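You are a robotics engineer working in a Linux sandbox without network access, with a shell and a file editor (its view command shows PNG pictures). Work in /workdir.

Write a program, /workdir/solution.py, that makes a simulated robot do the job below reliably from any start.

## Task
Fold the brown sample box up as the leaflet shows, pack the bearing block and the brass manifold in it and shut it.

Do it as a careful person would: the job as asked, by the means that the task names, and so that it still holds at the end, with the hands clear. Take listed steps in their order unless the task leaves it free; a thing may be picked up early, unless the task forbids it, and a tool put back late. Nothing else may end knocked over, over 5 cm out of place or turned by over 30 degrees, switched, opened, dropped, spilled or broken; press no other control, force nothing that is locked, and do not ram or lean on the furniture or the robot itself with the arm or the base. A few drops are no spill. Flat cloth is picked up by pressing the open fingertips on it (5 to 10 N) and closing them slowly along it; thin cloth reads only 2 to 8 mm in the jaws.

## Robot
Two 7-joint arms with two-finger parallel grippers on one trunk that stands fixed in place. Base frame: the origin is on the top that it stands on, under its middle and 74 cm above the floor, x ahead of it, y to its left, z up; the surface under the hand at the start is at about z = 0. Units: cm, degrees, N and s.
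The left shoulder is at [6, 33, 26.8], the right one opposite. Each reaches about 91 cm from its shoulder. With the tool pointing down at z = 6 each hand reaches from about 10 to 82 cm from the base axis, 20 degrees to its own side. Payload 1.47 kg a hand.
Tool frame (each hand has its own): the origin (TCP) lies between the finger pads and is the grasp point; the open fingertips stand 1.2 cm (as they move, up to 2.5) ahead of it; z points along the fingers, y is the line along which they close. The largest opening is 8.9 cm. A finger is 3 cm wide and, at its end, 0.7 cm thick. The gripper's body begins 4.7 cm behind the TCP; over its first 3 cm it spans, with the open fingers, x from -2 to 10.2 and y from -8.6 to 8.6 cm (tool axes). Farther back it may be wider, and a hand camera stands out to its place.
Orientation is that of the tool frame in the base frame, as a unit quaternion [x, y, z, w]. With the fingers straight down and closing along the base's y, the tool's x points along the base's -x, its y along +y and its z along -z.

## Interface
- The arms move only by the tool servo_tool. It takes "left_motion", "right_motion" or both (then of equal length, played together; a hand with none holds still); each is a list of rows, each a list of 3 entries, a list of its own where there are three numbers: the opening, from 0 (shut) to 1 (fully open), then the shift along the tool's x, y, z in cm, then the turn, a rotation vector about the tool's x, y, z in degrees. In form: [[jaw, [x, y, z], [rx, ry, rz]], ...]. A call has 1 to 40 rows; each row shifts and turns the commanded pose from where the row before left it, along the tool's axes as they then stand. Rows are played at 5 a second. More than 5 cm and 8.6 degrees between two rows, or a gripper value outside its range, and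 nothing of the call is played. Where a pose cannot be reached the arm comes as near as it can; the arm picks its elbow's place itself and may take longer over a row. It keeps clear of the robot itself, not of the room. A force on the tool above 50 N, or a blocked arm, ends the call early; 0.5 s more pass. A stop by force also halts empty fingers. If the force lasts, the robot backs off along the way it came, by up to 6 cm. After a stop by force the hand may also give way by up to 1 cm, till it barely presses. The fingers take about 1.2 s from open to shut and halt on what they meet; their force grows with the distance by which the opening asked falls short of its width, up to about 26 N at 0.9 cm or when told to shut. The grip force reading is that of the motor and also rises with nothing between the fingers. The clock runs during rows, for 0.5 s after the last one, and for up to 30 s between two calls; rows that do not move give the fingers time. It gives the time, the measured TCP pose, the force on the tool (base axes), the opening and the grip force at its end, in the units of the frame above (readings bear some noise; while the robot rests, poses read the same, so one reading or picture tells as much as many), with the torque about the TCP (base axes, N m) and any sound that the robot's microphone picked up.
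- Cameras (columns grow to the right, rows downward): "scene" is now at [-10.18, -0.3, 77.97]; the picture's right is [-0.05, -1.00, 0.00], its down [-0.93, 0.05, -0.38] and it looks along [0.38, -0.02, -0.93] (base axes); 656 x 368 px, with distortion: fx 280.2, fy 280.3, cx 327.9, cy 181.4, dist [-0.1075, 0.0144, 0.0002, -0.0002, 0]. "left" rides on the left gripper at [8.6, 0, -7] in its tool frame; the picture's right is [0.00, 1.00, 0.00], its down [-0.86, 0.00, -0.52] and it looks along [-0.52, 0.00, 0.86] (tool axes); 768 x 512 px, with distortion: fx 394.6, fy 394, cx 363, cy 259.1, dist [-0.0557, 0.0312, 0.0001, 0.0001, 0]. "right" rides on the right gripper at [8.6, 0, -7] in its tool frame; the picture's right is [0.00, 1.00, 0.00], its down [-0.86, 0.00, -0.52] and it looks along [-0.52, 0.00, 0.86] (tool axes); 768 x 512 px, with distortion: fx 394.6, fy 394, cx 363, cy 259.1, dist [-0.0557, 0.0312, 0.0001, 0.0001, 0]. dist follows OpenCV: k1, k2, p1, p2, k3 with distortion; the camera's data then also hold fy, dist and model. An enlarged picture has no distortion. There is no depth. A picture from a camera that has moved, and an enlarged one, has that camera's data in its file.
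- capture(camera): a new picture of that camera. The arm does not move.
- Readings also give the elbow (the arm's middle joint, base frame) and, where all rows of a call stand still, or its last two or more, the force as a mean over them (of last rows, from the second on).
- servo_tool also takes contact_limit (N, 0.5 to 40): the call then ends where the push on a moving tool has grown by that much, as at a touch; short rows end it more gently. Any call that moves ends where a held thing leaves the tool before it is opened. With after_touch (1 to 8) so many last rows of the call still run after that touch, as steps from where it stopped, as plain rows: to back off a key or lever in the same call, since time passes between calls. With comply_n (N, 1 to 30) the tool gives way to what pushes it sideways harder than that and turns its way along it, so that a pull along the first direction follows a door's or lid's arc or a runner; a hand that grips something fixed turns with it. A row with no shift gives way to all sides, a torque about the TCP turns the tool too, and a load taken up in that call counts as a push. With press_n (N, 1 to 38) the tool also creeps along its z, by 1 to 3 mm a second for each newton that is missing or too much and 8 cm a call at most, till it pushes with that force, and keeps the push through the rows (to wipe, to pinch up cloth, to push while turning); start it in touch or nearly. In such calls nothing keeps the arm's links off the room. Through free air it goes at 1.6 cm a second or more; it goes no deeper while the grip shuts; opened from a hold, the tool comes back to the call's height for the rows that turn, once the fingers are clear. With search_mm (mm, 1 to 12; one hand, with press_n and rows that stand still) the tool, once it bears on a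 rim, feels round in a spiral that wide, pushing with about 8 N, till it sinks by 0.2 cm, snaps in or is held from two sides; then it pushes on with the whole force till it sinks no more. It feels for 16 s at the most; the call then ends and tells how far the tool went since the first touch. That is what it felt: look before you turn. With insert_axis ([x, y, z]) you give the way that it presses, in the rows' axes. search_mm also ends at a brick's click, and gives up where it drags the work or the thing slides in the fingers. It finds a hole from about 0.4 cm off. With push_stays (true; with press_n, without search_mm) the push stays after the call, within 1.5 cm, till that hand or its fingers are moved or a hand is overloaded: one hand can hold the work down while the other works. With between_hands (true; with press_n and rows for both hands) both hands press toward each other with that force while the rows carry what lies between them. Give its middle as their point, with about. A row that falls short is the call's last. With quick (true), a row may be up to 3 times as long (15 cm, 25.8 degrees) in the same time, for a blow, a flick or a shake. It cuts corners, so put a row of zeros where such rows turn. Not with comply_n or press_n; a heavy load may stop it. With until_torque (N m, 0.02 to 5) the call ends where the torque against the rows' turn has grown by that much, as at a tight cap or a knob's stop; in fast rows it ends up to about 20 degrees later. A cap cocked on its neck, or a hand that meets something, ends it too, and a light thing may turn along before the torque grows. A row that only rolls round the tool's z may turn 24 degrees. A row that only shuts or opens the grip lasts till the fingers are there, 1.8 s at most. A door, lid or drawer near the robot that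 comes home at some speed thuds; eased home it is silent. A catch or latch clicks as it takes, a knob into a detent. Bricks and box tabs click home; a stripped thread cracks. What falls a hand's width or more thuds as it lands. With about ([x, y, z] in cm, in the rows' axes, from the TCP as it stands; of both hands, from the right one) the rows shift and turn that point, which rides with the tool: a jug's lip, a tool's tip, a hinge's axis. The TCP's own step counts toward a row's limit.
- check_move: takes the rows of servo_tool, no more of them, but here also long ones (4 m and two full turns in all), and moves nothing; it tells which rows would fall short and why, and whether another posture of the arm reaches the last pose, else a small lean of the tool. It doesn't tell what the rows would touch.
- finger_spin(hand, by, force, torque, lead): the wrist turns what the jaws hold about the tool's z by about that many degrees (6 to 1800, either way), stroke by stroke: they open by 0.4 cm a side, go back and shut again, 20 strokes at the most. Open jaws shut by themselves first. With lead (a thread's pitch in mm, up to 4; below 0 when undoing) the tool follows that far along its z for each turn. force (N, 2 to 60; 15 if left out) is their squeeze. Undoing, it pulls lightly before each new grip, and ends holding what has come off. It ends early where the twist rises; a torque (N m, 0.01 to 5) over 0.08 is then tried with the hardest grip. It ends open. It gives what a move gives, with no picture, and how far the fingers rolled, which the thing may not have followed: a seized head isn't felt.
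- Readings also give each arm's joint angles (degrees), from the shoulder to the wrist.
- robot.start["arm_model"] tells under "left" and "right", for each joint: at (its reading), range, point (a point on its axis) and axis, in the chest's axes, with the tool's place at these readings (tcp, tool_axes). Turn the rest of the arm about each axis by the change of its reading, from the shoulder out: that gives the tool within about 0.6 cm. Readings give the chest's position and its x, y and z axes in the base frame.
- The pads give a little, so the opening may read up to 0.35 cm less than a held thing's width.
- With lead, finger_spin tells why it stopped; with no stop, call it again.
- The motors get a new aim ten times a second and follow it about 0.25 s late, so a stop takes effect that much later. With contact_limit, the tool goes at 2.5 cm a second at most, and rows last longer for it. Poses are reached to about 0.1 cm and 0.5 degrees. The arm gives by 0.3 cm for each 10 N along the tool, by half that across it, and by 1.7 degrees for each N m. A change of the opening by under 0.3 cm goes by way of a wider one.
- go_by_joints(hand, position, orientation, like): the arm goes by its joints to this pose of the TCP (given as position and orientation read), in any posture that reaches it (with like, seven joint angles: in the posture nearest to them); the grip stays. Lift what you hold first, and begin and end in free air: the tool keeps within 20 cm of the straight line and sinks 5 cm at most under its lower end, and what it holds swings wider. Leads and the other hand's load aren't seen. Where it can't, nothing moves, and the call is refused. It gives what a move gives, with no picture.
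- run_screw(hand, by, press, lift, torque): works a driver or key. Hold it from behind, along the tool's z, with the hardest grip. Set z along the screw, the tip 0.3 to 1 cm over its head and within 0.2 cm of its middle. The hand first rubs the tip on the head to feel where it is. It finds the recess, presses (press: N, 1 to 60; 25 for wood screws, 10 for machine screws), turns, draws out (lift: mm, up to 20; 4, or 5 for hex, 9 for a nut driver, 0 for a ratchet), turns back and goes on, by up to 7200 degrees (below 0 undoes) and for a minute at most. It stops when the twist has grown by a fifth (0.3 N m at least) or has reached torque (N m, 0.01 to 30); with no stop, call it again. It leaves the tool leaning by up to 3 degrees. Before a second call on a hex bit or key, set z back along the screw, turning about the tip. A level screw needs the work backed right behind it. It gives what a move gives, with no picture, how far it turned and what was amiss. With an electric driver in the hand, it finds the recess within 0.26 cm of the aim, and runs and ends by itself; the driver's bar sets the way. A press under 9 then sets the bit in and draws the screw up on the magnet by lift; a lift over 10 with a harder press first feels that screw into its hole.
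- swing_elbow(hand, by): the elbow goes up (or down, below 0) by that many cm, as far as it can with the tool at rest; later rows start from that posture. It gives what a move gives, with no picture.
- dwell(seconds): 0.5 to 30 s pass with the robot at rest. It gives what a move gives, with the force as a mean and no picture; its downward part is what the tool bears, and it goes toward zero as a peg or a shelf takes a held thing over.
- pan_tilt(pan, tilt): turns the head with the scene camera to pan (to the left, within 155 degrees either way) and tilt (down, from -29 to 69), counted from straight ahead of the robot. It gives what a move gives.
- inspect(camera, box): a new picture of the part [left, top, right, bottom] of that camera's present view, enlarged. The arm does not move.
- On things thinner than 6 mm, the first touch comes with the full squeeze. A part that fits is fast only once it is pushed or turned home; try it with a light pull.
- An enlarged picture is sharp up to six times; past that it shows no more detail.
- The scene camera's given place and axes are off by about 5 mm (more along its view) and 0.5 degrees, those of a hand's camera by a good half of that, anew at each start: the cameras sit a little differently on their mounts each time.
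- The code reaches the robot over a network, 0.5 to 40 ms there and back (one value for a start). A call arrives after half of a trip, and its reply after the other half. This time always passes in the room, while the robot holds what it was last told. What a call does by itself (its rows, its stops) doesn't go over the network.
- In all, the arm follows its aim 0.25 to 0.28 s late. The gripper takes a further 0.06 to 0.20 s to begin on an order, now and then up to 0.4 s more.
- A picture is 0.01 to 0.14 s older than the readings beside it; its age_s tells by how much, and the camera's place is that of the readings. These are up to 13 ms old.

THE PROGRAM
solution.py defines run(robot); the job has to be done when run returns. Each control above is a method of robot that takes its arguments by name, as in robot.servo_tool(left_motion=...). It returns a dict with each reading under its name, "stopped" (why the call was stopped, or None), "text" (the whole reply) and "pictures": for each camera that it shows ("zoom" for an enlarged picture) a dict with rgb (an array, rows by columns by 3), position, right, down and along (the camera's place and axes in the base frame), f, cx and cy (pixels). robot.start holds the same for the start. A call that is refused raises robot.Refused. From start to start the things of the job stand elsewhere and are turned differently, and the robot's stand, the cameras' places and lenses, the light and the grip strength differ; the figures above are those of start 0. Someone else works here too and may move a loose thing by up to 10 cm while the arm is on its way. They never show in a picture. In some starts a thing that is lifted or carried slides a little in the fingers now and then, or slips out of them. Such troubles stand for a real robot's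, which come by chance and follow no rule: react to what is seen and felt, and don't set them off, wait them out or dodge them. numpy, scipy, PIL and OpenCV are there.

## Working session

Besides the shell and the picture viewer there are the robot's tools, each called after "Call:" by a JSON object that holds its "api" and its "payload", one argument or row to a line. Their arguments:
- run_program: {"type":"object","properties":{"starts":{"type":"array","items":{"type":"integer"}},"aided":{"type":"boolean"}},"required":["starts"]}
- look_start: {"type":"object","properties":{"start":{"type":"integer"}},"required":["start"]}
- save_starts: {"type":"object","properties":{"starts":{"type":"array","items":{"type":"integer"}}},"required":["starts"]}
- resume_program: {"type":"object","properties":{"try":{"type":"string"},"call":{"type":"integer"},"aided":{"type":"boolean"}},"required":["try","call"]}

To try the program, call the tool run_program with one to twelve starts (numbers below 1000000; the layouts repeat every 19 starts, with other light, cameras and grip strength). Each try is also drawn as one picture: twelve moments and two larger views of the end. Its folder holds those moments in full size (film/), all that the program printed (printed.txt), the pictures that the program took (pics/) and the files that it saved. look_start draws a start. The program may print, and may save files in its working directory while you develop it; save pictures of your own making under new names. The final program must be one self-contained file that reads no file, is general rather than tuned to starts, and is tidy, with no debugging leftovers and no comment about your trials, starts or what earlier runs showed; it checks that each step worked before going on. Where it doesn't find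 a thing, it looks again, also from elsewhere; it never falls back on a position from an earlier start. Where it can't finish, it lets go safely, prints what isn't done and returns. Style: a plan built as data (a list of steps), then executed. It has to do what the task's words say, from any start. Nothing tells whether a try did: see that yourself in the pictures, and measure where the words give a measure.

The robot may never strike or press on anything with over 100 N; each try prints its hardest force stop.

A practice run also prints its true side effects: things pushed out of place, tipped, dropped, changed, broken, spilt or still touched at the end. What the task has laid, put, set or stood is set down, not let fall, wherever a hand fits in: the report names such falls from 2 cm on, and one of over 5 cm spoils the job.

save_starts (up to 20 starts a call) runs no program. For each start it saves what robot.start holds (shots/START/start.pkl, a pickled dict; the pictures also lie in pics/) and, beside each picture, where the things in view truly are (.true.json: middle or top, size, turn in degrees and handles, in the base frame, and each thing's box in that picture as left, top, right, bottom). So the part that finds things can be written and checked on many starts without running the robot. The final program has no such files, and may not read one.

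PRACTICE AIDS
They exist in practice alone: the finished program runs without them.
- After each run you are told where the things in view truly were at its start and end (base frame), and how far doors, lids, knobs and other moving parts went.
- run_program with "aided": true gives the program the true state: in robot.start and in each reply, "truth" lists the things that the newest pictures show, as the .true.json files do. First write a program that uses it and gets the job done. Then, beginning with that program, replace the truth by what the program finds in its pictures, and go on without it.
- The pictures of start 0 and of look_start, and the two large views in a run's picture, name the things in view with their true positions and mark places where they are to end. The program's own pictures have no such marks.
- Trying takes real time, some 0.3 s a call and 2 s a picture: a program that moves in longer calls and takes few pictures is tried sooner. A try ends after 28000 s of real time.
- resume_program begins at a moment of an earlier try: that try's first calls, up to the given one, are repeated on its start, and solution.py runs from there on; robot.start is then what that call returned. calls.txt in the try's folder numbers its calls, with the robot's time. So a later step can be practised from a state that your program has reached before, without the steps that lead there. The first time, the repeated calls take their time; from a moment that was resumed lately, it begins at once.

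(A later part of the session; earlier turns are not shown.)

```bash
cd /workdir; cat src/e_moves.py src/g_job.py src/z_dev.py
```

```text
# ---------------------------------------------------------------- moving things about

Carry = namedtuple('Carry', 'hand grasp way target')


class Mover:
    """Carries, slides, drags and pushes the things of the table."""

    def __init__(self, rig, table):
        self.rig, self.table = rig, table

    def hands_near(self, place):
        return sorted(self.rig.hands, key=lambda hand: np.linalg.norm(hand.arm.foot - place.origin))

    def make_room_for(self, hand):
        other, = set(self.rig.hands) - {hand}
        if other.aim.p[2] < 40 or other.side * other.aim.p[1] < 35:
            self.table.look_out(other)

    def carries(self, thing, targets, floor, routes, also):
        """Ways to carry the thing to one of the targets, each with its clearance; upright grasps and low ways first."""
        table = self.table
        solids, later = table.solids(thing), table.solids(thing, also)
        length, width, _ = np.ptp(thing.corners(BASE)[0], axis=0)
        wide, loose = min(OPEN, width + 3), width + (1.4 if floor else 3)
        grasps = []
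        for lean, hand, camera in product((0, -20, 15), self.hands_near(thing.place), (0, 180)):
            R = down(camera, lean, camera)
            tcp = (0, 0, 0.25 + finger_reach(width) * cosd(lean) + 1.5 * abs(sind(lean)))
            grasp = thing.place.tool(tcp, R, np.zeros(3), wide)
            room = table.clearance(hand, [raised(grasp, 37), grasp], solids)
            if room > -0.2:
                grasps.append((room, hand, R, tcp, grasp))
        for target, (room, hand, R, tcp, grasp) in product(targets, grasps):
            if not 20 < np.linalg.norm(target.origin - hand.arm.foot) < 72:
                continue
            end = target.tool(tcp + floor * Z, R, np.zeros(3), loose)
            room = min(room, table.clearance(hand, [raised(end, 30), end], later))
            load = [np.r_[R.T @ (np.array([x, 0, width / 2]) - tcp), width / 2] for x in np.linspace(-1, 1, 5) * (length - width) / 2]
            for lift, route in product((4, 8, 12, 17, 22, 30), routes) if room > -0.2 else ():
                way = [grasp.p[:2], *route, end.p[:2]]
                turns = [grasp.R] + [end.R] * (len(way) - 1)
                way = [Pose(np.r_[xy, tcp[2] + lift], turned, width) for xy, turned in zip(way, turns)]
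                on_way = table.clearance(hand, way, solids, load)
                yield min(room, on_way - 0.5), Carry(hand, grasp, way + [end], target)
                if on_way > 1.5 or (on_way == -np.inf and lift > 12):
                    break

    def carry(self, thing, targets, floor=0.0, routes=((),), also=()):
        """Picks the thing up and sets it down at the first target that can be reached."""
        table, hand = self.table, None
        for _ in range(4):
            planned = thing.place
            carry = first_clear(self.carries(thing, targets, floor, routes, also), f'carry the {thing.name}')
            hover = raised(carry.grasp, 15)
            if hand is carry.hand and np.linalg.norm(hand.aim.p - hover.p) < 2 and np.trace(hand.aim.R.T @ hover.R) > 2.9:
                break
            hand = carry.hand
            self.make_room_for(hand)
            hand.travel(hover)
            if not table.follow(thing, table.views(hand.name)):
                table.survey([thing])
        else:
            raise Trouble(f'the {thing.name} does not stay where it is seen')
        *way, end = carry.way
        log('   carry', thing.name, hand.name, np.array(carry.target), 'lift %.0f' % way[0].p[2], len(way), 'z', end.R[:, 2])  #D
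        hand.move(hover, raised(carry.grasp, carry.grasp.p[2] + thing.corners(BASE)[0][:, 2].max() + 1))
        if hand.move(carry.grasp, contact_limit=12):
            raise Trouble(f'the fingers met something on their way to the {thing.name}')
        hand.grip(0)
        if not -0.7 < hand.width - way[0].opening < 1.0:
            raise Trouble(f'the {thing.name} is not in the fingers')
        hand.loaded = True
        try:
            hand.move(*(pose._replace(opening=0) for pose in (*way, raised(end, end.p[2] + 1.5))), step=3, carrying=True)
            hand.shift(-1.6 * Z, step=0.4, contact_limit=5, carrying=True)
        finally:
            turned = azimuth(hand.aim.R[:, 1]) - azimuth(carry.grasp.R[:, 1])
            thing.place = Place(*hand.aim.p[:2], thing.place.yaw + wrap(turned))
        show(hand, 'set')  #D
        hand.grip(end.opening)
        hand.loaded = False
        hand.move(raised(hand.aim, 15))
        if not table.follow(thing, table.views(hand.name)) or thing.place.distance(carry.target) > 3:
            raise Trouble(f'the {thing.name} does not lie where it was put')

    def slides(self, target):
        """Grips on a side edge of the leaflet's board from which it can be slid to the target."""
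        table, leaflet = self.table, self.table.leaflet
        slope = np.array([cosd(60), 0, sind(60)])
        everything, others = table.solids(), table.solids(leaflet)
        for (tilt, height), hand, camera in product(((20, 15), (45, 15), (45, 26), (65, 26)), self.rig.hands, (1, -1)):
            R = tool_axes(-hand.side * cosd(tilt) * Y - sind(tilt) * slope, camera * slope)
            point = np.array([-9.5, hand.side * 20, CARD / 2]) + height * slope
            grip, end = (place.tool(point, R, np.zeros(3), 5.5) for place in (leaflet.place, target))
            way = [raised(backed(grip, 8), 40), backed(grip, 8), grip]
            room = min(table.clearance(hand, way, everything),
                       table.clearance(hand, [grip, end, backed(end, 8), raised(backed(end, 8), 40)], others))
            yield room, (hand, point, R)

    def slide_leaflet(self, target):
        """Slides the leaflet by a side edge of its board."""
        table, leaflet = self.table, self.table.leaflet
        hand, point, R = first_clear(self.slides(target), 'slide the leaflet')
        log('   slide', hand.name, point, R[:, 2], R[:, 0], np.array(target))  #D
        self.make_room_for(hand)

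        def grip_at(place, opening=None):
            return place.tool(point, R, np.zeros(3), opening)

        hand.travel(backed(grip_at(leaflet.place, 5.5), 8), 40)
        seen = leaflet.place
        if not table.follow(leaflet, table.views(hand.name, 'scene')) or not leaflet.place.near(seen, 3, 10):
            raise Trouble('the leaflet is not where it was')
        hand.move(backed(grip_at(leaflet.place), 4), grip_at(leaflet.place), step=2)
        hand.grip(0)
        if not 0.1 < hand.width < 1:
            raise Trouble('the leaflet is not in the fingers')
        distance = leaflet.place.distance(target)
        way = [grip_at(leaflet.place.toward(target, part)) for part in between(0, 1, int(distance) + 3)]
        hand.move(*way[:-2], carrying=True)
        if hand.move(*way[-2:], contact_limit=4, carrying=True):
            hand.shift(-0.2 * unit(target.origin - leaflet.place.origin))
        hand.grip(5.5)
        leaflet.place = target
        hand.move(backed(hand.aim, 8))
        if not table.follow(leaflet, table.views(hand.name, 'scene')) or not leaflet.place.near(target, 2, 6):
            raise Trouble('the leaflet did not go along')
        table.look_out(hand)

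    def pressed_spots(self, hand, target):
        """Where the hand could press on flat card to drag the box, with its tool's turn and the card's width around."""
        box, spots = self.table.box, []
        flat = [(0, 21, 8), (0, 25, 8), (4, 20, 3.5), (-4, 20, 3.5)]
        if not box.angles.get('bottom'):
            flat += [(0, 0, 8), (4, 0, 3.5), (-4, 0, 3.5)]
        if max(box.angles.values(), default=0) < 10:
            flat += [(0, -4, 8), (0, -12, 7), (0, 11, 8), (7, -3, 6), (7, 5, 6), (6.5, 22, 6), (10.5, 0, 3), (10.5, 8, 3), (9.5, 23, 3)]
        for (x, y, width), lean in product(flat, (0, 12)):
            point = box.place.world((x, y, 0))
            toward = azimuth(unit(point) + unit(point - hand.arm.foot))
            R = box.place.axes.T @ down(wrap(box.place.yaw - target.yaw) / 2, lean, toward)
            if np.linalg.norm(point) > 11 and np.linalg.norm(point - hand.arm.foot) > 19:
                spots.append(((x, y, 0), R, width - 0.2 * lean))
        return spots

    def drags(self, target):
        """Ways to drag the box toward the target, with both hands or else with one; the longest and firmest first."""
        table, box = self.table, self.table.box
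        solids, choices = table.solids(box), []
        left, right = ([(hand, *spot) for spot in self.pressed_spots(hand, target)] for hand in self.rig.hands)
        for a, b in product(left, right):
            apart = box.place.world(a[1]) - box.place.world(b[1])
            if apart[1] > 14 and a[1][1] - b[1][1] > 19:
                choices.append((20 + min(a[3], b[3]) + 0.1 * (a[1][1] - b[1][1]) + 0.1 * (a[3] + b[3]), [a, b]))
        choices += [(spot[3] - 0.2 * np.hypot(spot[1][0], spot[1][1] - 7), [spot]) for spot in left + right]
        rooms = {}
        for _, presses in sorted(choices, key=lambda choice: -choice[0]):
            goal = target if len(presses) == 2 else target._replace(yaw=box.place.yaw)
            travel = max(np.linalg.norm(goal.world(point) - box.place.world(point)) for _, point, _, _ in presses)
            goal = box.place.toward(goal, min(1, 2.5 * min(press[3] for press in presses) / max(travel, 0.1)))
            for hand, point, R, _ in presses:
                if (hand, id(R)) not in rooms:
                    start, end = (place.tool(point + 0.5 * Z, R, opening=0) for place in (box.place, goal))
                    rooms[hand, id(R)] = table.clearance(hand, [raised(start, 22), start, end], solids)
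            yield min(rooms[hand, id(R)] for hand, _, R, _ in presses), (presses, goal)

    def drag_box(self, target, distance=0.6, angle=1.5):
        """Drags the open box over the table under pressing fingertips."""
        table, box = self.table, self.table.box
        for _ in range(12):
            if box.place.near(target, distance, angle):
                return
            presses, goal = first_clear(self.drags(target), 'drag the box')
            log('   drag', [(h.name, p, R[:, 2].round(1)) for h, p, R, _ in presses], np.array(goal))  #D
            hands, planned = [press[0] for press in presses], box.place

            def ways(place, *heights):
                return {hand: [place.tool(point + (z + 1.4 * np.hypot(*R[:2, 2]) / 2) * Z, R, opening=0) for z in heights]
                        for hand, point, R, _ in presses}

            if len(hands) == 1:
                self.make_room_for(hands[0])
            hovers = ways(planned, 16)
            if any(np.linalg.norm(hand.aim.p - way[0].p) > 3 for hand, way in hovers.items()):
                for hand in sorted(hands, key=lambda hand: hand.side * (hand.aim.p[1] - hovers[hand][0].p[1])):
                    hand.travel(hovers[hand][0], 37 if hand.aim.p[2] > 30 else 18)
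                self.see_box(table.views(*(hand.name for hand in hands), 'scene'))
                if not box.place.near(planned, 2, 6):
                    continue
            self.rig.play(ways(box.place, 3, 1, CARD, CARD - 0.4), rest=1)
            steps = int(max(box.place.distance(goal), 0.25 * abs(goal.yaw - box.place.yaw))) + 2
            along = [ways(box.place.toward(goal, part / DRAG_YIELD), CARD - 0.4) for part in between(0, 1, steps)]
            self.rig.play({hand: [way[hand][0] for way in along] for hand in hands}, rest=1)
            for hand in hands: show(hand, 'dragged')  #D
            self.rig.play({hand: [raised(hand.aim, 3.5), raised(hand.aim, 18.5)] for hand in hands})
            box.place = goal
            self.see_box(table.views(*(hand.name for hand in hands), 'scene'))
        raise Trouble('the box did not come to its place')

    def see_box(self, views):
        if not self.table.follow(self.table.box, views):
            raise Trouble('lost sight of the box')

    def pushes(self, toward, distance):
        """Ways to push the shut box toward an azimuth of its own frame with the spread fingers."""
        table, box, way_of = self.table, self.table.box, heading(toward)
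        everything, others = table.solids(), table.solids(box)
        for lean, hand, camera in product((0, 15), self.hands_near(box.place), (toward, toward + 180)):
            R = down(camera, lean, toward + 180)
            behind, end = (box.place.tool(way_of * (along - 10.2) + 1.5 * Z, R, finger_reach(OPEN) * Z, OPEN)
                           for along in (-1.5, distance))
            yield min(table.clearance(hand, [raised(behind, 30), behind], everything),
                      table.clearance(hand, [behind, end, raised(end, 30)], others)), (hand, behind, end)

    def push_box(self, target):
        table, box = self.table, self.table.box
        for axis in (1, 0):
            distance = box.place.local(target.origin)[axis]
            if abs(distance) > 1:
                toward = azimuth(np.sign(distance) * np.eye(3)[axis])
                hand, behind, end = first_clear(self.pushes(toward, abs(distance)), 'push the box aside', 0.6)
                self.make_room_for(hand)
                hand.travel(raised(behind, 10))
                hand.move(behind, end, step=1.2)
                hand.move(raised(hand.aim._replace(p=end.p + unit(behind.p - end.p)), 0), raised(end, 22))
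                box.place = box.place.moved(*(distance * np.eye(2)[axis]))
                self.see_box(table.views(hand.name, 'scene'))


DRAG_YIELD = 0.85                # share of the fingers' way that the card goes along


# ---------------------------------------------------------------- the job

WORK_AREA = at_height(rectangle(6, 44, -27.5, 36), 0)
TRIES = 3


class Job(Folder):
    """The folding, with what comes before and after it."""

    def __init__(self, robot):
        rig = Rig(robot)
        table = Table(rig)
        super().__init__(rig, table, Mover(rig, table))
        self.set_aside = []

    def look_round(self):
        rig, table = self.rig, self.table
        rig.play({hand: [raised(hand.aim, 40)._replace(opening=0)] for hand in rig.hands})
        rig.call('pan_tilt', pan=0, tilt=62)
        table.survey(table.things, at_least=2)
        table.rail.place = table.rail.place.moved(0, table.rail.place.local(table.leaflet.place.origin)[1])

    def place_for_leaflet(self):
        """A place against the rail that leaves the most room for folding."""
        table = self.table

        def merit(place):
            covered = footprint([table.leaflet.swept(place)], table.grid)
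            return min(43.5, table.room_before(place)) - 0.1 * place.distance(table.leaflet.home) - 0.005 * (covered & ~table.bare).sum()

        return max([table.leaflet.place] + [table.rail.place.moved(-10.4, shift) for shift in range(-16, 17, 2)], key=merit)

    def park(self, needed, reserved=(), also=()):
        """Carries the loose things out of the zones that are needed now, to places outside the reserved ones too."""
        table = self.table
        for thing in table.loose:
            if footprint(needed, thing.rim()[:, 0], 1).any():
                others = [np.vstack(other.corners()) for other in table.things + table.stand if other is not thing]
                spots = table.spots(thing, [*needed, *reserved, *others], 2.5, (0, -45, 45))
                self.note_moved(thing)
                self.mover.carry(thing, spots, also=also)

    def note_moved(self, thing):
        if thing not in (self.table.block, self.table.manifold, *self.set_aside):
            self.set_aside.append(thing)

    def areas_for_box(self):
        return [WORK_AREA, self.box.swept(Place(*FRONT[:2], 0))]

    def move_leaflet_away(self):
        leaflet, target = self.table.leaflet, self.place_for_leaflet()
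        log('   leaflet to', np.array(target), self.table.room_before(target))  #D
        if leaflet.place.distance(target) > 0.7:
            self.park([leaflet.swept(target)], self.areas_for_box(), leaflet.corners(target))
            self.note_moved(leaflet)
            self.mover.slide_leaflet(target)
        if self.table.room_before(leaflet.place) < 38:
            raise Trouble('the leaflet leaves too little room')

    def clear_work_area(self):
        leaflet = self.table.leaflet
        self.park(self.areas_for_box(), [leaflet.swept(leaflet.home)])

    def lay_out_blank(self):
        """Drags the blank to where it is folded, and learns on it how the hands' cameras sit."""
        table, views = self.table, []
        self.mover.drag_box(table.place_of(NEAR_SIDE))
        for camera, y in ((-90, 24), (0, 16), (90, 20)):
            poses = {hand: self.box.place.tool((0, 4 + hand.side * y, 22), down(camera * hand.side), opening=0) for hand in self.rig.hands}
            if views:
                self.rig.play({hand: [pose] for hand, pose in poses.items()})
            else:
                for hand, pose in poses.items():
                    hand.travel(pose, 22)
            views += table.views('left', 'right')
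        if not table.follow(self.box, views) or fit(self.box, views, cameras=[table.cameras['left'], table.cameras['right']]) < 0.85:
            raise Trouble('the blank does not look as it should')
        told(self.box); log('   mounts', table.cameras['left'].mount, table.cameras['right'].mount)  #D

    def pack(self, part, x):
        """Lays a part on the box's bottom, lengthwise; the way leads round the lid where that allows a lower one."""
        thing, place = getattr(self.table, part), self.box.place
        routes = [()] + [place.world([(side, 27, 0), (side, -2, 0)])[:, :2] for side in (-13, 13)]
        if thing.place.distance(place.moved(x, 0)) > 1.5:
            self.mover.carry(thing, [place.moved(x, 0, 90), place.moved(x, 0, -90)], CARD, routes)

    def push_box_aside(self):
        """Takes the box out of the way of the things that are to go back."""
        table, box = self.table, self.box
        needed = [thing.swept(thing.home) if thing is table.leaflet else np.vstack(thing.corners(thing.home)) for thing in self.set_aside]
        if footprint(needed, box.rim()[:, 0], 1).any():
            others = [np.vstack(other.corners()) for other in (table.leaflet, table.rail, table.stapler, *table.stand)]
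            spots = table.spots(box, needed + others, 2)
            if not spots:
                raise Trouble('there is no free place for the box')
            log('   box to', np.array(spots[0]))  #D
            self.mover.push_box(spots[0])
            if footprint(needed, box.rim()[:, 0], 0).any():
                raise Trouble('the box is still in the way')

    def put_back(self):
        while self.set_aside:
            thing = self.set_aside[-1]
            if not thing.place.near(thing.home, 2, 8):
                if thing is self.table.leaflet:
                    self.mover.slide_leaflet(thing.home)
                else:
                    self.mover.carry(thing, [thing.home])
            self.set_aside.pop()

    def stand_clear(self):
        for hand in self.rig.hands:
            self.table.look_out(hand)

    def let_go(self):
        """Sets down what a hand carries and draws both hands back, the holding one last."""
        for hand in sorted(self.rig.hands, key=lambda hand: bool(self.hold) and self.hold.side == hand.side):
            if self.hold and self.hold.side == hand.side:
                self.release()
            hand.let_go()

    def recover(self, trouble):
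        self.let_go()
        if 'lost sight' in str(trouble):
            self.table.survey([self.box])


Step = namedtuple('Step', 'name action arguments', defaults=[()])
PLAN = [
    Step('look over the table', Job.look_round),
    Step('move the leaflet away', Job.move_leaflet_away),
    Step('clear the work area', Job.clear_work_area),
    Step('lay the blank out', Job.lay_out_blank),
    Step('fold up the near side wall', Job.fold, ['near wall']),
    Step('fold up the far side wall', Job.fold, ['far wall']),
    Step('fold in the far back ear', Job.fold_ear, ['far', 'back']),
    Step('fold in the far front ear', Job.fold_ear, ['far', 'front']),
    Step('straighten the far side wall', Job.straighten, ['far', LEFT_HOLD]),
    Step('fold in the near front ear', Job.fold_ear, ['near', 'front']),
    Step('fold in the near back ear', Job.fold_ear, ['near', 'back']),
    Step('straighten the near side wall', Job.straighten, ['near', RIGHT_HOLD]),
    Step('fold up the front wall', Job.raise_front),
    Step('roll the inner wall over the ears', Job.curl_inner_wall),
    Step('click the tabs home', Job.lock_inner_wall),
    Step('fold the back wall', Job.fold_back),
    Step('fold the far wing', Job.fold, ['far wing']),
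    Step('fold the near wing', Job.fold, ['near wing']),
    Step('fold the flap', Job.fold, ['flap']),
    Step('set the box on its bottom', Job.set_upright),
    Step('pack the bearing block', Job.pack, ['block', 3.1]),
    Step('pack the manifold', Job.pack, ['manifold', -3.5]),
    Step('shut the box', Job.shut),
    Step('push the box aside', Job.push_box_aside),
    Step('put back what was moved', Job.put_back),
    Step('take the hands away', Job.stand_clear)]


def attempt(job, step):
    """Tries a step a few times. Returns whether it worked."""
    last = None
    for _ in range(TRIES):
        try:
            if last:
                job.recover(last)
            step.action(job, *step.arguments)
            return True
        except Trouble as trouble:
            print(f'Trying to {step.name}: {trouble}.')
            log('TROUBLE', trouble); [show(hand, '', job.box.place) for hand in job.rig.hands]  #D
            last = trouble
    return False


def run(robot):
    job = Job(robot)
    for number, step in enumerate(PLAN):
        if skipped(job, number, step): continue  #D
        if not attempt(job, step):
            attempt(job, Step('let go', Job.let_go))
            print('Not done: ' + '; '.join(left.name for left in PLAN[number:]) + '.')
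            return
    print('The box is folded, packed and shut.')


# ---- development only
import pickle, base64, traceback, zlib, io, time as _time
np.set_printoptions(precision=2, suppress=True, linewidth=200)
_LOG = open('log.txt', 'w')
DEV = dict(calls=0, time=0.0, k=0, old={}, truth={}, stop=99, resume=None, t0=_time.time())
NAMES = {'box right side': 'far wall', 'box left side': 'near wall', 'box right back ear': 'far back ear', 'box left back ear': 'near back ear', 'box right front ear': 'far front ear', 'box left front ear': 'near front ear', 'box front wall': 'front', 'box wall top': 'strip', 'box inner wall': 'inner', 'box back wall': 'back', 'box lid': 'lid', 'box lid flap': 'flap', 'box right lid wing': 'far wing', 'box left lid wing': 'near wing'}
def _ab(n): return {'far wing': 'fg', 'near wing': 'ng', 'flap': 'fl', 'bottom': 'bo'}.get(n) or ''.join(w[0] for w in n.split())
def log(*a): print('%5.0f' % DEV['time'], *a, file=_LOG, flush=True)
def note(r):
    DEV['time'] = r.get('time', DEV['time'])
    extra = [l for l in r['text'].split('\n') if not l.startswith(('time', 'left_', 'right_', 'chest', 'head', 'left joints', 'right joints', 'stops so far'))]
    if extra: log('   >>', ' | '.join(extra)[:240])
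class Counting:
    def __init__(s, robot): s.r = robot; s.start = DEV['resume']['start'] if DEV['resume'] else robot.start; s.Refused = robot.Refused
    def __getattr__(s, name):
        def f(**kw):
            DEV['calls'] += 1
            return getattr(s.r, name)(**kw)
        return f
def keep(reply, camera):
    DEV['k'] += 1
    pic = reply['pictures'][camera]; T = {t['name'].replace('brown sample ', ''): t for t in reply.get('truth') or []}
    cv2.imwrite('p%02d.png' % DEV['k'], pic['rgb'][:, :, ::-1])
    pickle.dump(dict({k: v for k, v in pic.items() if k != 'rgb'}, truth=T, camera=camera), open('p%02d.pkl' % DEV['k'], 'wb'))
    DEV['truth'].update(T); old = DEV['old']
    ch = {NAMES[k]: t['now'] for k, t in T.items() if k in NAMES and abs(t['now'] - old.get(NAMES[k], 0)) > 1.5}
    old.update(ch)
    if ch: log('  [%d%s]' % (DEV['k'], camera[0]), ' '.join('%s=%.0f' % (_ab(k), v) for k, v in ch.items()))
def told(thing, share=None):
    T = DEV['truth']; t = T.get({'manifold': 'brass manifold'}.get(thing.name, thing.name)); e = ''; p = thing.place
    if t:
        true = Place(*t['centre'][:2], t['yaw'] + (90 if thing.name == 'leaflet' else 0))
        if thing.name == 'box' and t['centre'][2] > 1 and 'box lid' in T: true = Place(*T['box lid']['centre'][:2], t['yaw']).moved(0, -21.15)
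        e = 'err %.2f %.2f %.1f' % (p.x - true.x, p.y - true.y, wrap(p.yaw - true.yaw, thing.shape.period))
    old = DEV.setdefault('seen', {}); ch = {n: a for n, a in thing.angles.items() if thing.name == 'box' and abs(a - old.get(n, 0)) > 1.5}; old.update(ch)
    line = '%s (%.1f %.1f %.1f) %s %s' % (thing.name, *p, e, ' '.join('%s=%.0f' % (_ab(n), a) for n, a in ch.items()))
    log('  <%d>' % DEV['k'], line, '' if share is None else 'sh %.2f' % share)
def show(hand, tag='', frame=None):
    f = frame or BASE; p, R, _ = hand.pose
    log('  ', tag, hand.name[0], 'tip', f.local(p + R @ TIP), 'err', (p - hand.aim.p) @ f.axes, 'F', (hand.force @ f.axes).round().astype(int), 'w', hand.width, hand.reading('joint angles').round().astype(int))
def _slim(r): return {k: v for k, v in r.items() if k not in ('pictures', 'truth')}
def skipped(job, number, step):
    table, rig, S = job.table, job.rig, DEV['resume']
    if S:
        if number < S['number']: return True
        for t, (place, home, angles) in zip(table.things, S['things']): t.place, t.home, t.angles = place and Place(*place), home and Place(*home), angles
        for n, (tint, mount) in S['cameras'].items(): table.cameras[n].tint, table.cameras[n].mount = tint, mount
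        for h, a in zip(rig.hands, S['aims']): h.aim = Pose(*a)
        table.bare = S['bare']; job.hold = S['hold'] and Hold(*S['hold']); job.set_aside = [table.things[i] for i in S['aside']]
        rig.readings = S['readings']; rig.heard = S['heard']; DEV.update(S['dev'], resume=None)
    if number >= DEV['stop']: return True
    log('== %d %s  call %d  real %.0f' % (number, step.name, DEV['calls'], _time.time() - DEV['t0']))
    pickle.dump(dict(number=number, start=_slim(rig.robot.start), readings=_slim(rig.readings), heard=rig.heard, bare=table.bare, hold=job.hold and tuple(job.hold),
                     things=[(t.place and tuple(t.place), t.home and tuple(t.home), t.angles) for t in table.things], aims=[tuple(h.aim) for h in rig.hands],
                     cameras={n: (c.tint, c.mount) for n, c in table.cameras.items()}, aside=[table.things.index(t) for t in job.set_aside],
                     dev={k: DEV[k] for k in ('calls', 'time', 'k', 'old')}), open('state%02d.pkl' % number, 'wb'))
_run = run
def run(robot):
    try: _run(Counting(robot))
    except Exception: log(traceback.format_exc()); raise
    log('END call %d real %.0f' % (DEV['calls'], _time.time() - DEV['t0']))
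```

```bash
cd /workdir; cat src/f_fold.py
```

```text
# ---------------------------------------------------------------- folding

Station = namedtuple('Station', 'x y room')     # where the box lies for a step, and the room it needs before the leaflet
NEAR_SIDE, FAR_SIDE, FRONT = (Station(27, -2.5, room) for room in (14.3, 16.5, 13.1))
LID = Station(26, -16, 15.3)

Hold = namedtuple('Hold', 'side y lean')        # which hand holds the box down, where, and leaning how far to the lid
RIGHT_HOLD, LEFT_HOLD, LID_HOLD = Hold(-1, -5, -18), Hold(1, 5.5, 28), Hold(-1, 19, -15)
HOLDING_FORCE = 30

# Card springs back, so each panel is bent past its angle and kept there for some seconds.
Crease = namedtuple('Crease', 'station hold hinge out length camera aside lap bend seconds rest least')
CREASES = {
    'near wall': Crease(NEAR_SIDE, RIGHT_HOLD, (-8.65, -0.5), 180, 5.25, -90, -2, 1.6, 144.5, 6, 86, 78),
    'far wall': Crease(FAR_SIDE, RIGHT_HOLD, (8.65, -0.5), 0, 5.25, 90, 2, 1.6, 144.5, 6, 86, 78),
    'far wing': Crease(LID, LID_HOLD, (8.2, 23.5), 0, 4.45, 90, 0, 1.3, 153, 6, 92, 86),
    'near wing': Crease(LID, LID_HOLD, (-8.2, 23.5), 180, 4.45, -90, 0, 1.3, 153, 6, 92, 86),
    'flap': Crease(LID, LID_HOLD, (0, 28.9), 90, 4.5, -90, 0, 1.3, 95, 1, 52, 38)}
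WALL = 5.55                                     # from the hinge at a front or back wall's foot to that at its top


def forward(angle):
    """In the box's plane of y and z, the direction of a front panel that is raised by this angle."""
    return np.array([-cosd(angle), sind(angle)])


def backward(angle):
    return np.array([cosd(angle), sind(angle)])


def on_lid(back, lid, along):
    """The y and z of a point on the outside of the lid."""
    slope = back + lid
    return (8.15, CARD / 2) + WALL * backward(back) + along * backward(slope) + CARD / 2 * backward(slope - 90)


class Folder:
    """Folds and shuts the box. Mostly one hand holds it down while the other works, and looks from its own end."""

    def __init__(self, rig, table, mover):
        self.rig, self.table, self.mover, self.box = rig, table, mover, table.box
        self.hold = None
        self.unsure = ()

    def hand(self, side):
        return self.rig.left if side > 0 else self.rig.right

    def angle(self, hinge):
        return self.box.angles.get(hinge, 0)

    def look(self, expected=()):
        """Has the free hands wait beside the box and look at it. The hinges being worked on may be at any angle."""
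        box = self.box
        box.angles.update(expected)
        hands = [hand for hand in self.rig.hands if not self.hold or self.hold.side != hand.side]
        for hand in sorted(hands, key=lambda hand: -hand.side * hand.aim.p[1]):
            hand.travel(box.place.tool((0, 4 + 26 * hand.side, 25), down(90 * hand.side), opening=0), 22)
        views = self.table.views(*(hand.name for hand in hands))
        standing = [name for name in ('far wall', 'near wall', 'front', 'bottom', 'back') if self.angle(name)]
        for _ in range(2):
            for hinge in self.unsure:
                guess_hinge(box, views, hinge)
            found = self.table.follow(box, views, sorted({*standing, *self.unsure}))
        if not found:
            raise Trouble('lost sight of the box')

    def get_ready(self, station, hold, *hinges):
        """Has the box lie at the station and be held as told, for work on these hinges. Returns the working hand."""
        box, self.unsure = self.box, hinges
        place = self.table.place_of(station) if station else box.place
        slack = (2, 8) if self.angle('bottom') else (1, 3.5)
        if hold != self.hold or not box.place.near(place, *slack):
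            self.release()
        if not self.hold:
            self.look()
            if station and not box.place.near(place, *slack):
                self.mover.drag_box(place)
                self.look()
        if hold:
            self.hold_down(hold)
            return self.hand(-hold.side)
        return self.rig.right

    def hold_down(self, hold):
        hand, spot = self.hand(hold.side), np.array([0, hold.y, CARD + FINGER_END * abs(sind(hold.lean))])
        if self.hold:
            hand.bear_down(HOLDING_FORCE)
            return
        touch = self.box.place.tool(spot, down(0, hold.lean, 90), opening=0)
        hand.move(raised(backed(touch, 10), 22), backed(touch, 8), backed(touch, 1), touch, rest=1)
        self.hold = hold
        hand.shift(-0.5 * Z, rest=3)
        hand.bear_down(HOLDING_FORCE)
        show(hand, 'holds', self.box.place)  #D
        self.look()
        if np.linalg.norm(self.box.place.local(hand.at(TIP)) - spot) > 1.2:
            raise Trouble('the box is not held where it should be')

    def release(self):
        if self.hold:
            hand, self.hold = self.hand(self.hold.side), None
            hand.move(backed(hand.pose, 0.4), step=0.5)
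            hand.move(backed(hand.aim, 10))

    def lift_edge(self, hand, hinge, length, camera, angle):
        """Presses a finger's pad on a flat panel's edge and takes that up by friction, so that it stays off the table."""
        R = down(camera, 6)

        def pad_at(out, z):
            return hinge.tool((out, 0, z), R, pad_end(R, X, 4), 4)

        def push():
            return hand.force @ hinge.axes[:, 0]

        hand.move(pad_at(length + 0.8, 12), pad_at(length + 0.8, 3))
        for _ in range(3):
            hand.move(pad_at(length + 0.8, 0.5), *(pad_at(length + gap, 0.04) for gap in (0.7, 0.1, -0.45)), rest=3)
            show(hand, 'touch', hinge)  #D
            pressed = length - 0.45 - min(0.8, 0.062 * (12 - push()))
            hand.move(pad_at(pressed, 0.04), rest=2)
            hand.move(*(pad_at(pressed - (length - 0.7) * (1 - cosd(a)), 0.04 + (length - 0.28) * sind(a))
                        for a in between(0, angle, 11)), rest=3)
            show(hand, 'lifted', hinge)  #D
            held = push() > 2
            hand.move(pad_at(length + 0.9, (length - 0.28) * sind(angle)))
            if held:
                hand.move(pad_at(length + 0.9, 12))
                return
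        raise Trouble('the edge did not come up')

    def bend(self, hand, hinge, crease, start):
        """Pushes a raised panel over with the pad of the outer finger, and lets it come back slowly."""
        length, radius = crease.length, crease.length - crease.lap

        def pad_at(out, z, lean=6):
            R = down(crease.camera, lean)
            return hinge.tool((out, 0, z), R, pad_end(R, X, 4), 4)

        def by_edge(a, gap=0.0):
            return pad_at(length * cosd(a) + gap, CARD / 2 + length * sind(a) - crease.lap)

        def by_face(a):
            out, z = radius * backward(a) + CARD / 2 * backward(a - 90)
            return pad_at(out, z + CARD / 2, 6 + max(0, a - 130) / 2)

        def reached():
            out, _, z = hinge.local(hand.at(pad_end(down(crease.camera), X, 4)))
            return azimuth((out, z - CARD / 2))

        start = np.clip(start - 12, 22, 80)
        hand.move(raised(by_edge(start, 1.2), 14), by_edge(start, 1.2))
        aim = crease.bend + 2
        hand.move(*map(by_edge, np.arange(start, 90, 6)), *map(by_face, np.linspace(90, aim, 9)), rest=3)
        for _ in range(4):
            if reached() > crease.bend - 1.5:
                break
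            aim += min(8, 1.3 * (crease.bend - 0.5 - reached()))
            hand.move(by_face(aim), rest=3)
        show(hand, 'bent %.1f' % reached(), hinge)  #D
        self.rig.call('dwell', seconds=crease.seconds)
        hand.move(*map(by_face, between(aim, crease.rest - 17, 8)), rest=1)
        hand.move(raised(hand.aim, 12))

    def fold(self, name):
        """Folds up a side wall, a wing of the lid or its flap."""
        crease = CREASES[name]
        hand = self.get_ready(crease.station, crease.hold, name)
        if self.angle(name) < 14:
            self.lift_edge(hand, self.box.place.moved(*crease.hinge, crease.out), crease.length, crease.camera, 50)
            self.look({name: 19})
            if self.angle(name) < 5:
                raise Trouble(f'the {name} still lies flat')
            self.get_ready(crease.station, crease.hold, name)
        self.bend(hand, self.box.place.moved(*crease.hinge, crease.out).moved(0, crease.aside), crease, self.angle(name))
        self.look({name: crease.rest})
        if self.angle(name) < crease.least:
            raise Trouble(f'the {name} stands at only {self.angle(name):.0f} degrees')

    def fold_ear(self, side, end):
        """Sweeps an ear inward with the shut fingers, low down so that its wall is not pushed over."""
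        name = f'{side} {end} ear'
        s, e = (1 if side == 'far' else -1), (1 if end == 'back' else -1)
        camera, lean = (75, 19) if side == 'far' else (15, 10)
        hand = self.get_ready(FAR_SIDE if side == 'far' else FRONT, RIGHT_HOLD if end == 'back' else LEFT_HOLD, name)

        def behind(a, z, gap=0.0):
            R = down(e * camera, np.interp(a, (40, 90, 140), (lean, 0, -8)), 90 - 90 * s)
            along, push = np.array([-s * sind(a), e * cosd(a), 0]), np.array([-s * cosd(a), -e * sind(a), 0])
            fingers = np.abs(push @ R[:, :2]) @ (1.5, np.interp(a, (40, 90, 140), (0.75, 1.2, 0.8)))
            return self.box.place.tool((8.8 * s, 7.85 * e, z) + 4 * along - (fingers + CARD / 2 + gap) * push, R, opening=0)

        hand.move(behind(-20, 12, 0.7), behind(-20, 4, 0.7), behind(-20, 0.9, 0.7))
        hand.move(*(behind(a, np.interp(a, (40, 90), (0.9, 1.6))) for a in np.linspace(-20, 150, 28)), rest=2)
        show(hand, 'ear', self.box.place)  #D
        self.rig.call('dwell', seconds=5)
        hand.move(*(behind(a, 1.6) for a in between(150, 95, 5)), behind(95, 1.6, 1), behind(95, 12, 1))
        self.look({name: 88})
        if self.angle(name) < 60:
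            raise Trouble(f'the {name} still stands out')

    def straighten(self, side, hold):
        """Nudges a side wall upright again after its ears are in."""
        name, s = f'{side} wall', 1 if side == 'far' else -1
        hand = self.get_ready(FAR_SIDE if side == 'far' else FRONT, hold, name)

        def beside(x, z):
            return self.box.place.tool((s * (x + 1.2), 4 * hand.side, z), down(90 * hand.side), opening=0)

        hand.move(beside(11.5, 12), beside(11.5, 2.2), beside(10.2, 2.2), beside(8.7, 2.2), rest=4)
        hand.move(beside(10.5, 2.2), beside(10.5, 12))
        self.look({name: 86})
        if self.angle(name) < 82:
            raise Trouble(f'the {name} leans out at {self.angle(name):.0f} degrees')

    def raise_front(self):
        """Takes up the end of the inner wall, and by that the front wall."""
        hand, reach, lap = self.get_ready(FRONT, LEFT_HOLD, 'front'), 10.7, 1.2
        if self.angle('front') < 10:
            self.lift_edge(hand, self.box.place.moved(0, -14.05, -90), 5.55, 90, 45)
            self.look({'strip': 5, 'inner': 8})
            self.get_ready(FRONT, LEFT_HOLD, 'front')
        hinge, R = self.box.place.moved(0, -8.15, -90), down(90, 10)

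        def by_edge(a, gap=0.0):
            return hinge.tool((reach * cosd(a) + gap, 0, max(0.1, 0.1 + reach * sind(a) - lap)), R, pad_end(R, X, 4), 4)

        start = np.clip(self.angle('front'), 5, 60)
        hand.move(raised(by_edge(start, 1.8), 15), raised(by_edge(start, 1.8), 5), by_edge(start, 1.6), by_edge(start), rest=2)
        hand.move(*(by_edge(a, -0.15) for a in between(start, 102, 24)), rest=2)
        show(hand, 'front', hinge)  #D
        self.rig.call('dwell', seconds=4)
        hand.move(*(by_edge(a, 0.5) for a in between(102, 40, 6)), raised(by_edge(40, 0.5), 15))
        self.look({'front': 46, 'strip': 9, 'inner': 10})
        if self.angle('front') < 32:
            raise Trouble('the front wall did not stay up')

    def curl_inner_wall(self):
        """Pushes the inner wall over the ears and down into the box, which leaves it hooked."""
        hand, R = self.get_ready(FRONT, LEFT_HOLD, 'front', 'inner'), down(0, 5, -90)

        def tip_at(y, z):
            return self.box.place.tool((0, y, z), R, opening=0)

        def behind(front, inner, along):
            strip = front + np.clip(inner - front - 25, (inner - front) / 2, 95)
            y, z = (-8.15, CARD / 2) + WALL * forward(front) + 0.7 * forward(strip) + along * forward(inner) + CARD / 2 * forward(inner - 90)
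            return tip_at(y + FINGER_END * np.clip((inner - 180) / 15, -1, 1), z)

        keys = [(50, 68, 4.4), (68, 95, 4.4), (74, 120, 4.4), (77, 140, 4.3), (80, 160, 4.1), (84, 180, 4.0),
                (88, 200, 4.0), (89, 220, 4.2), (89, 243, 4.3)]
        if self.angle('strip') + self.angle('inner') < 70:
            hand.move(tip_at(-18, 13), tip_at(-17, 8), *(behind(*key) for key in through(keys, 7)), rest=2)
            show(hand, 'curled', self.box.place)  #D
            self.rig.call('dwell', seconds=5)
            hand.move(behind(89, 225, 4.3), behind(89, 210, 4.3), behind(88, 195, 4.5), tip_at(-2, 8), tip_at(-5, 13))
            self.look({'front': 52, 'strip': 57, 'inner': 30})
        if self.angle('strip') + self.angle('inner') < 65:
            self.box.angles['strip'] = self.box.angles['inner'] = (self.angle('strip') + self.angle('inner')) / 2
            raise Trouble('the inner wall did not stay hooked')

    def lock_inner_wall(self):
        """Pinches the inner wall against the front wall and presses its tabs into their slots."""
        hand, box = self.get_ready(FRONT, LEFT_HOLD, 'front', 'inner'), self.box

        def jaws(y, z, opening, lean=0, squeeze=0.0):
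            R = down(0, lean, -90)
            return box.place.tool((0, y, z), R, pad_end(R, -Y, opening), opening - squeeze)

        if self.angle('front') < 75:
            self.rig.heard = ''
            hand.move(jaws(-13.5, 13, 8.6, 7), jaws(-13.5, 4, 8.6, 7))
            hand.move(*(jaws(-8.3 - 5.6 * cosd(a), z, opening, 7) for a, z, opening in np.linspace((45, 4, 8.6), (89, 4.7, 7), 9)), rest=2)
            hand.move(jaws(-8.35, 4.7, 6, 7), jaws(-8.35, 4.7, 5.5, 7, 0.7), rest=3)
            for z, opening, lean in ((3.7, 5.45, 6), (2.7, 5.2, 5), (1.8, 4.6, 4), (1, 3.8, 3), (0.45, 2.8, 2), (0.45, 2, 0), (1, 1.4, 0)):
                hand.move(jaws(-8.35, z, opening, lean, 0.5), step=0.3, rest=2)
                show(hand, 'roll', box.place)  #D
                if hand.width > opening + 1.8:
                    raise Trouble('the inner wall is wedged')
        else:
            hand.move(jaws(-9.2, 13, 4), jaws(-9.2, 1.6, 4))
        hand.move(jaws(-8.35, 1.6, 1, 0, 1), step=0.3, rest=4)
        if hand.width > 1.4:
            raise Trouble('the inner wall does not lie against the front wall')
        hand.shift(-0.8 * Z, step=0.25, rest=2)
        show(hand, 'pinch', box.place)  #D
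        hand.shift(0.4 * Z, step=0.25)
        hand.grip(3)
        hand.move(raised(hand.aim, 10.5))
        hand.grip(0)
        for x in (0, 3, -3):
            above, touch, pressed = (box.place.tool((x, -7.7, z), down(0), opening=0) for z in (8, 6.2, 5.1))
            hand.move(above, touch)
            hand.move(pressed, step=0.15, rest=8)
            show(hand, 'press', box.place)  #D
            hand.move(above, step=1)
            if self.rig.heard.count('click') >= 2:
                break
        self.look({'front': 89.5, 'strip': 86, 'inner': 93})
        if self.angle('front') < 82 or self.rig.heard.count('click') < 2:
            raise Trouble('the tabs have not clicked home')

    def tip_tray(self, angles, seconds=0.0):
        """Pinches the far wall and turns the tray about the back wall's foot through these angles."""
        hand = self.rig.right

        def pinch(angle, opening=None):
            tilt = turn(X, -angle)
            return self.box.place.tool((0, 8.15, CARD / 2) + tilt @ (8.65, -6.65, 1.85), tilt @ down(90, 37, -90), opening=opening)

        start = self.angle('bottom')
        hand.move(self.box.place.tool((6, -14, 24), down(0), opening=3), backed(pinch(start), 12), backed(pinch(start), 6))
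        hand.move(pinch(start), step=2)
        hand.grip(0)
        show(hand, 'tray', self.box.place)  #D
        if not 0.1 < hand.width < 1:
            raise Trouble('the side wall is not in the fingers')
        for angle in angles:
            hand.move(*map(pinch, between(start, angle, int(abs(angle - start) / 5.5) + 1)), rest=1 + int(5 * seconds), carrying=True)
            start, seconds = angle, 0
        hand.grip(3)
        hand.move(backed(hand.aim, 10), self.box.place.tool((6, -6, 24), down(0)))

    def fold_back(self):
        """Creases the back wall by standing the tray on it. The box is left lying on its back wall and lid."""
        self.get_ready(LID, None, 'bottom')
        self.tip_tray((88, 48), seconds=2)
        self.look({'bottom': 31})
        if self.angle('bottom') < 20:
            raise Trouble('the back wall has not kept its crease')

    def set_upright(self):
        """Lays the box on its bottom again."""
        self.get_ready(None, None, 'bottom', 'back')
        if self.angle('bottom') > 5:
            self.tip_tray((0,))
            self.look({'back': self.angle('back') + self.angle('bottom'), 'bottom': 0})
        if self.angle('bottom') > 5:
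            raise Trouble('the box does not lie on its bottom')
        self.box.angles['bottom'] = 0

    def shut(self):
        """The left hand swings the lid over and steadies it; the right stops the box, tucks the flap in and presses."""
        self.get_ready(None, None, 'back', 'lid')
        rig, left, right = self.rig, self.rig.left, self.rig.right

        def tip_at(yz, lean, side):
            R = down(0, lean, 90)
            return self.box.place.tool((1, *yz), R, TIP + side * FINGER_END * Y * np.sign(R[1, 1]), 0)

        def swinging(back, lid, along, lap, lean):
            return tip_at(on_lid(back, lid, along) - (0, lap), lean, -1)

        def spread(yz, lean, opening):
            R = down(0, lean, 90)
            return self.box.place.tool((1, *yz), R, pad_end(R, -Y, opening), opening)

        def cupping(gap):
            point = on_lid(90, 90 - gap, 7.95)
            span = (8.35, 4.3) - point
            return spread(point, -azimuth(span), min(OPEN, np.linalg.norm(span)))

        def tucking(flap, lap):
            return tip_at(on_lid(88, 68, 15.1) + 4.5 * backward(156 + flap) + (0.2, -lap - 0.15), -20, 1)

        if not self.is_shut():
            right.move(tip_at((-12, 14), -50, 1), tip_at((-10, 3.8), -50, 1), tip_at((-8.35, 3.8), -50, 1))
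            keys = [(min(30, self.angle('back')), 0, 15.2, 1, 24), (50, 6, 15.2, 1.6, 30), (62, 11, 15.2, 2.2, 35), (72, 16, 11.5, 0, 35),
                    (85, 25, 8, 0, 30), (90, 38, 6.3, 0, 25), (90, 52, 6.6, 0, 25), (90, 65, 7, 0, 22)]
            end = on_lid(*keys[0][:3])
            left.move(tip_at(end + (4, 9), 24, -1), tip_at(end + (2, -1), 24, -1), swinging(*keys[0]))
            left.move(*(swinging(*key) for key in through(keys[:-1], 6)), rest=1)
            rig.play({left: [swinging(*key) for key in through(keys[-2:], 6)], right: [tip_at((-10.5, 3.8), -50, 1)]}, rest=1)
            for hand in rig.hands: show(hand, 'swung', self.box.place)  #D
            point = on_lid(*keys[-1][:3])
            left.move(*(spread(point, 20, opening) for opening in between(0, OPEN, 15)), rest=3)
            left.move(spread(point, 30, OPEN), cupping(24), step=1, swivel=4)
            right.move(tip_at((-13, 4.8), -45, 1), tip_at((-12.5, 9), -25, 1), tucking(35, 1.2))
            self.table.views('right', 'left')  #D
            right.move(*(tucking(*key) for key in through([(35, 1.2), (104, 0.7)], 12)), rest=2)
            for hand in rig.hands: show(hand, 'tucked', self.box.place)  #D
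            self.table.views('right', 'left')  #D
            rig.play({left: [cupping(gap) for gap in between(24, 12, 8)], right: [tip_at((-6.4, 6.8), -25, 1)]}, rest=2)
            for hand in rig.hands: show(hand, 'lowered', self.box.place)  #D
            right.move(tip_at((-9, 7), -25, 1), step=0.6)
            self.table.views('right', 'left')  #D
            right.move(tip_at((-9, 11), -25, 1), tip_at((-5.5, 11), -20, -1), tip_at((-5.5, 9), -20, -1))
            right.move(tip_at((-5.5, 5.7), -20, -1), step=0.4, rest=6)
            for hand in rig.hands: show(hand, 'pressed', self.box.place)  #D
            left.shift(self.box.place.axes @ Y, step=0.5)
            left.shift(self.box.place.axes @ (0, 8, 14))
            right.shift(2 * Z, step=0.5)
            self.look({'back': 88, 'lid': 92, 'flap': 88})
        if not self.is_shut():
            raise Trouble('the lid has not stayed shut')

    def is_shut(self):
        return self.angle('back') > 80 and self.angle('back') + self.angle('lid') > 172
```

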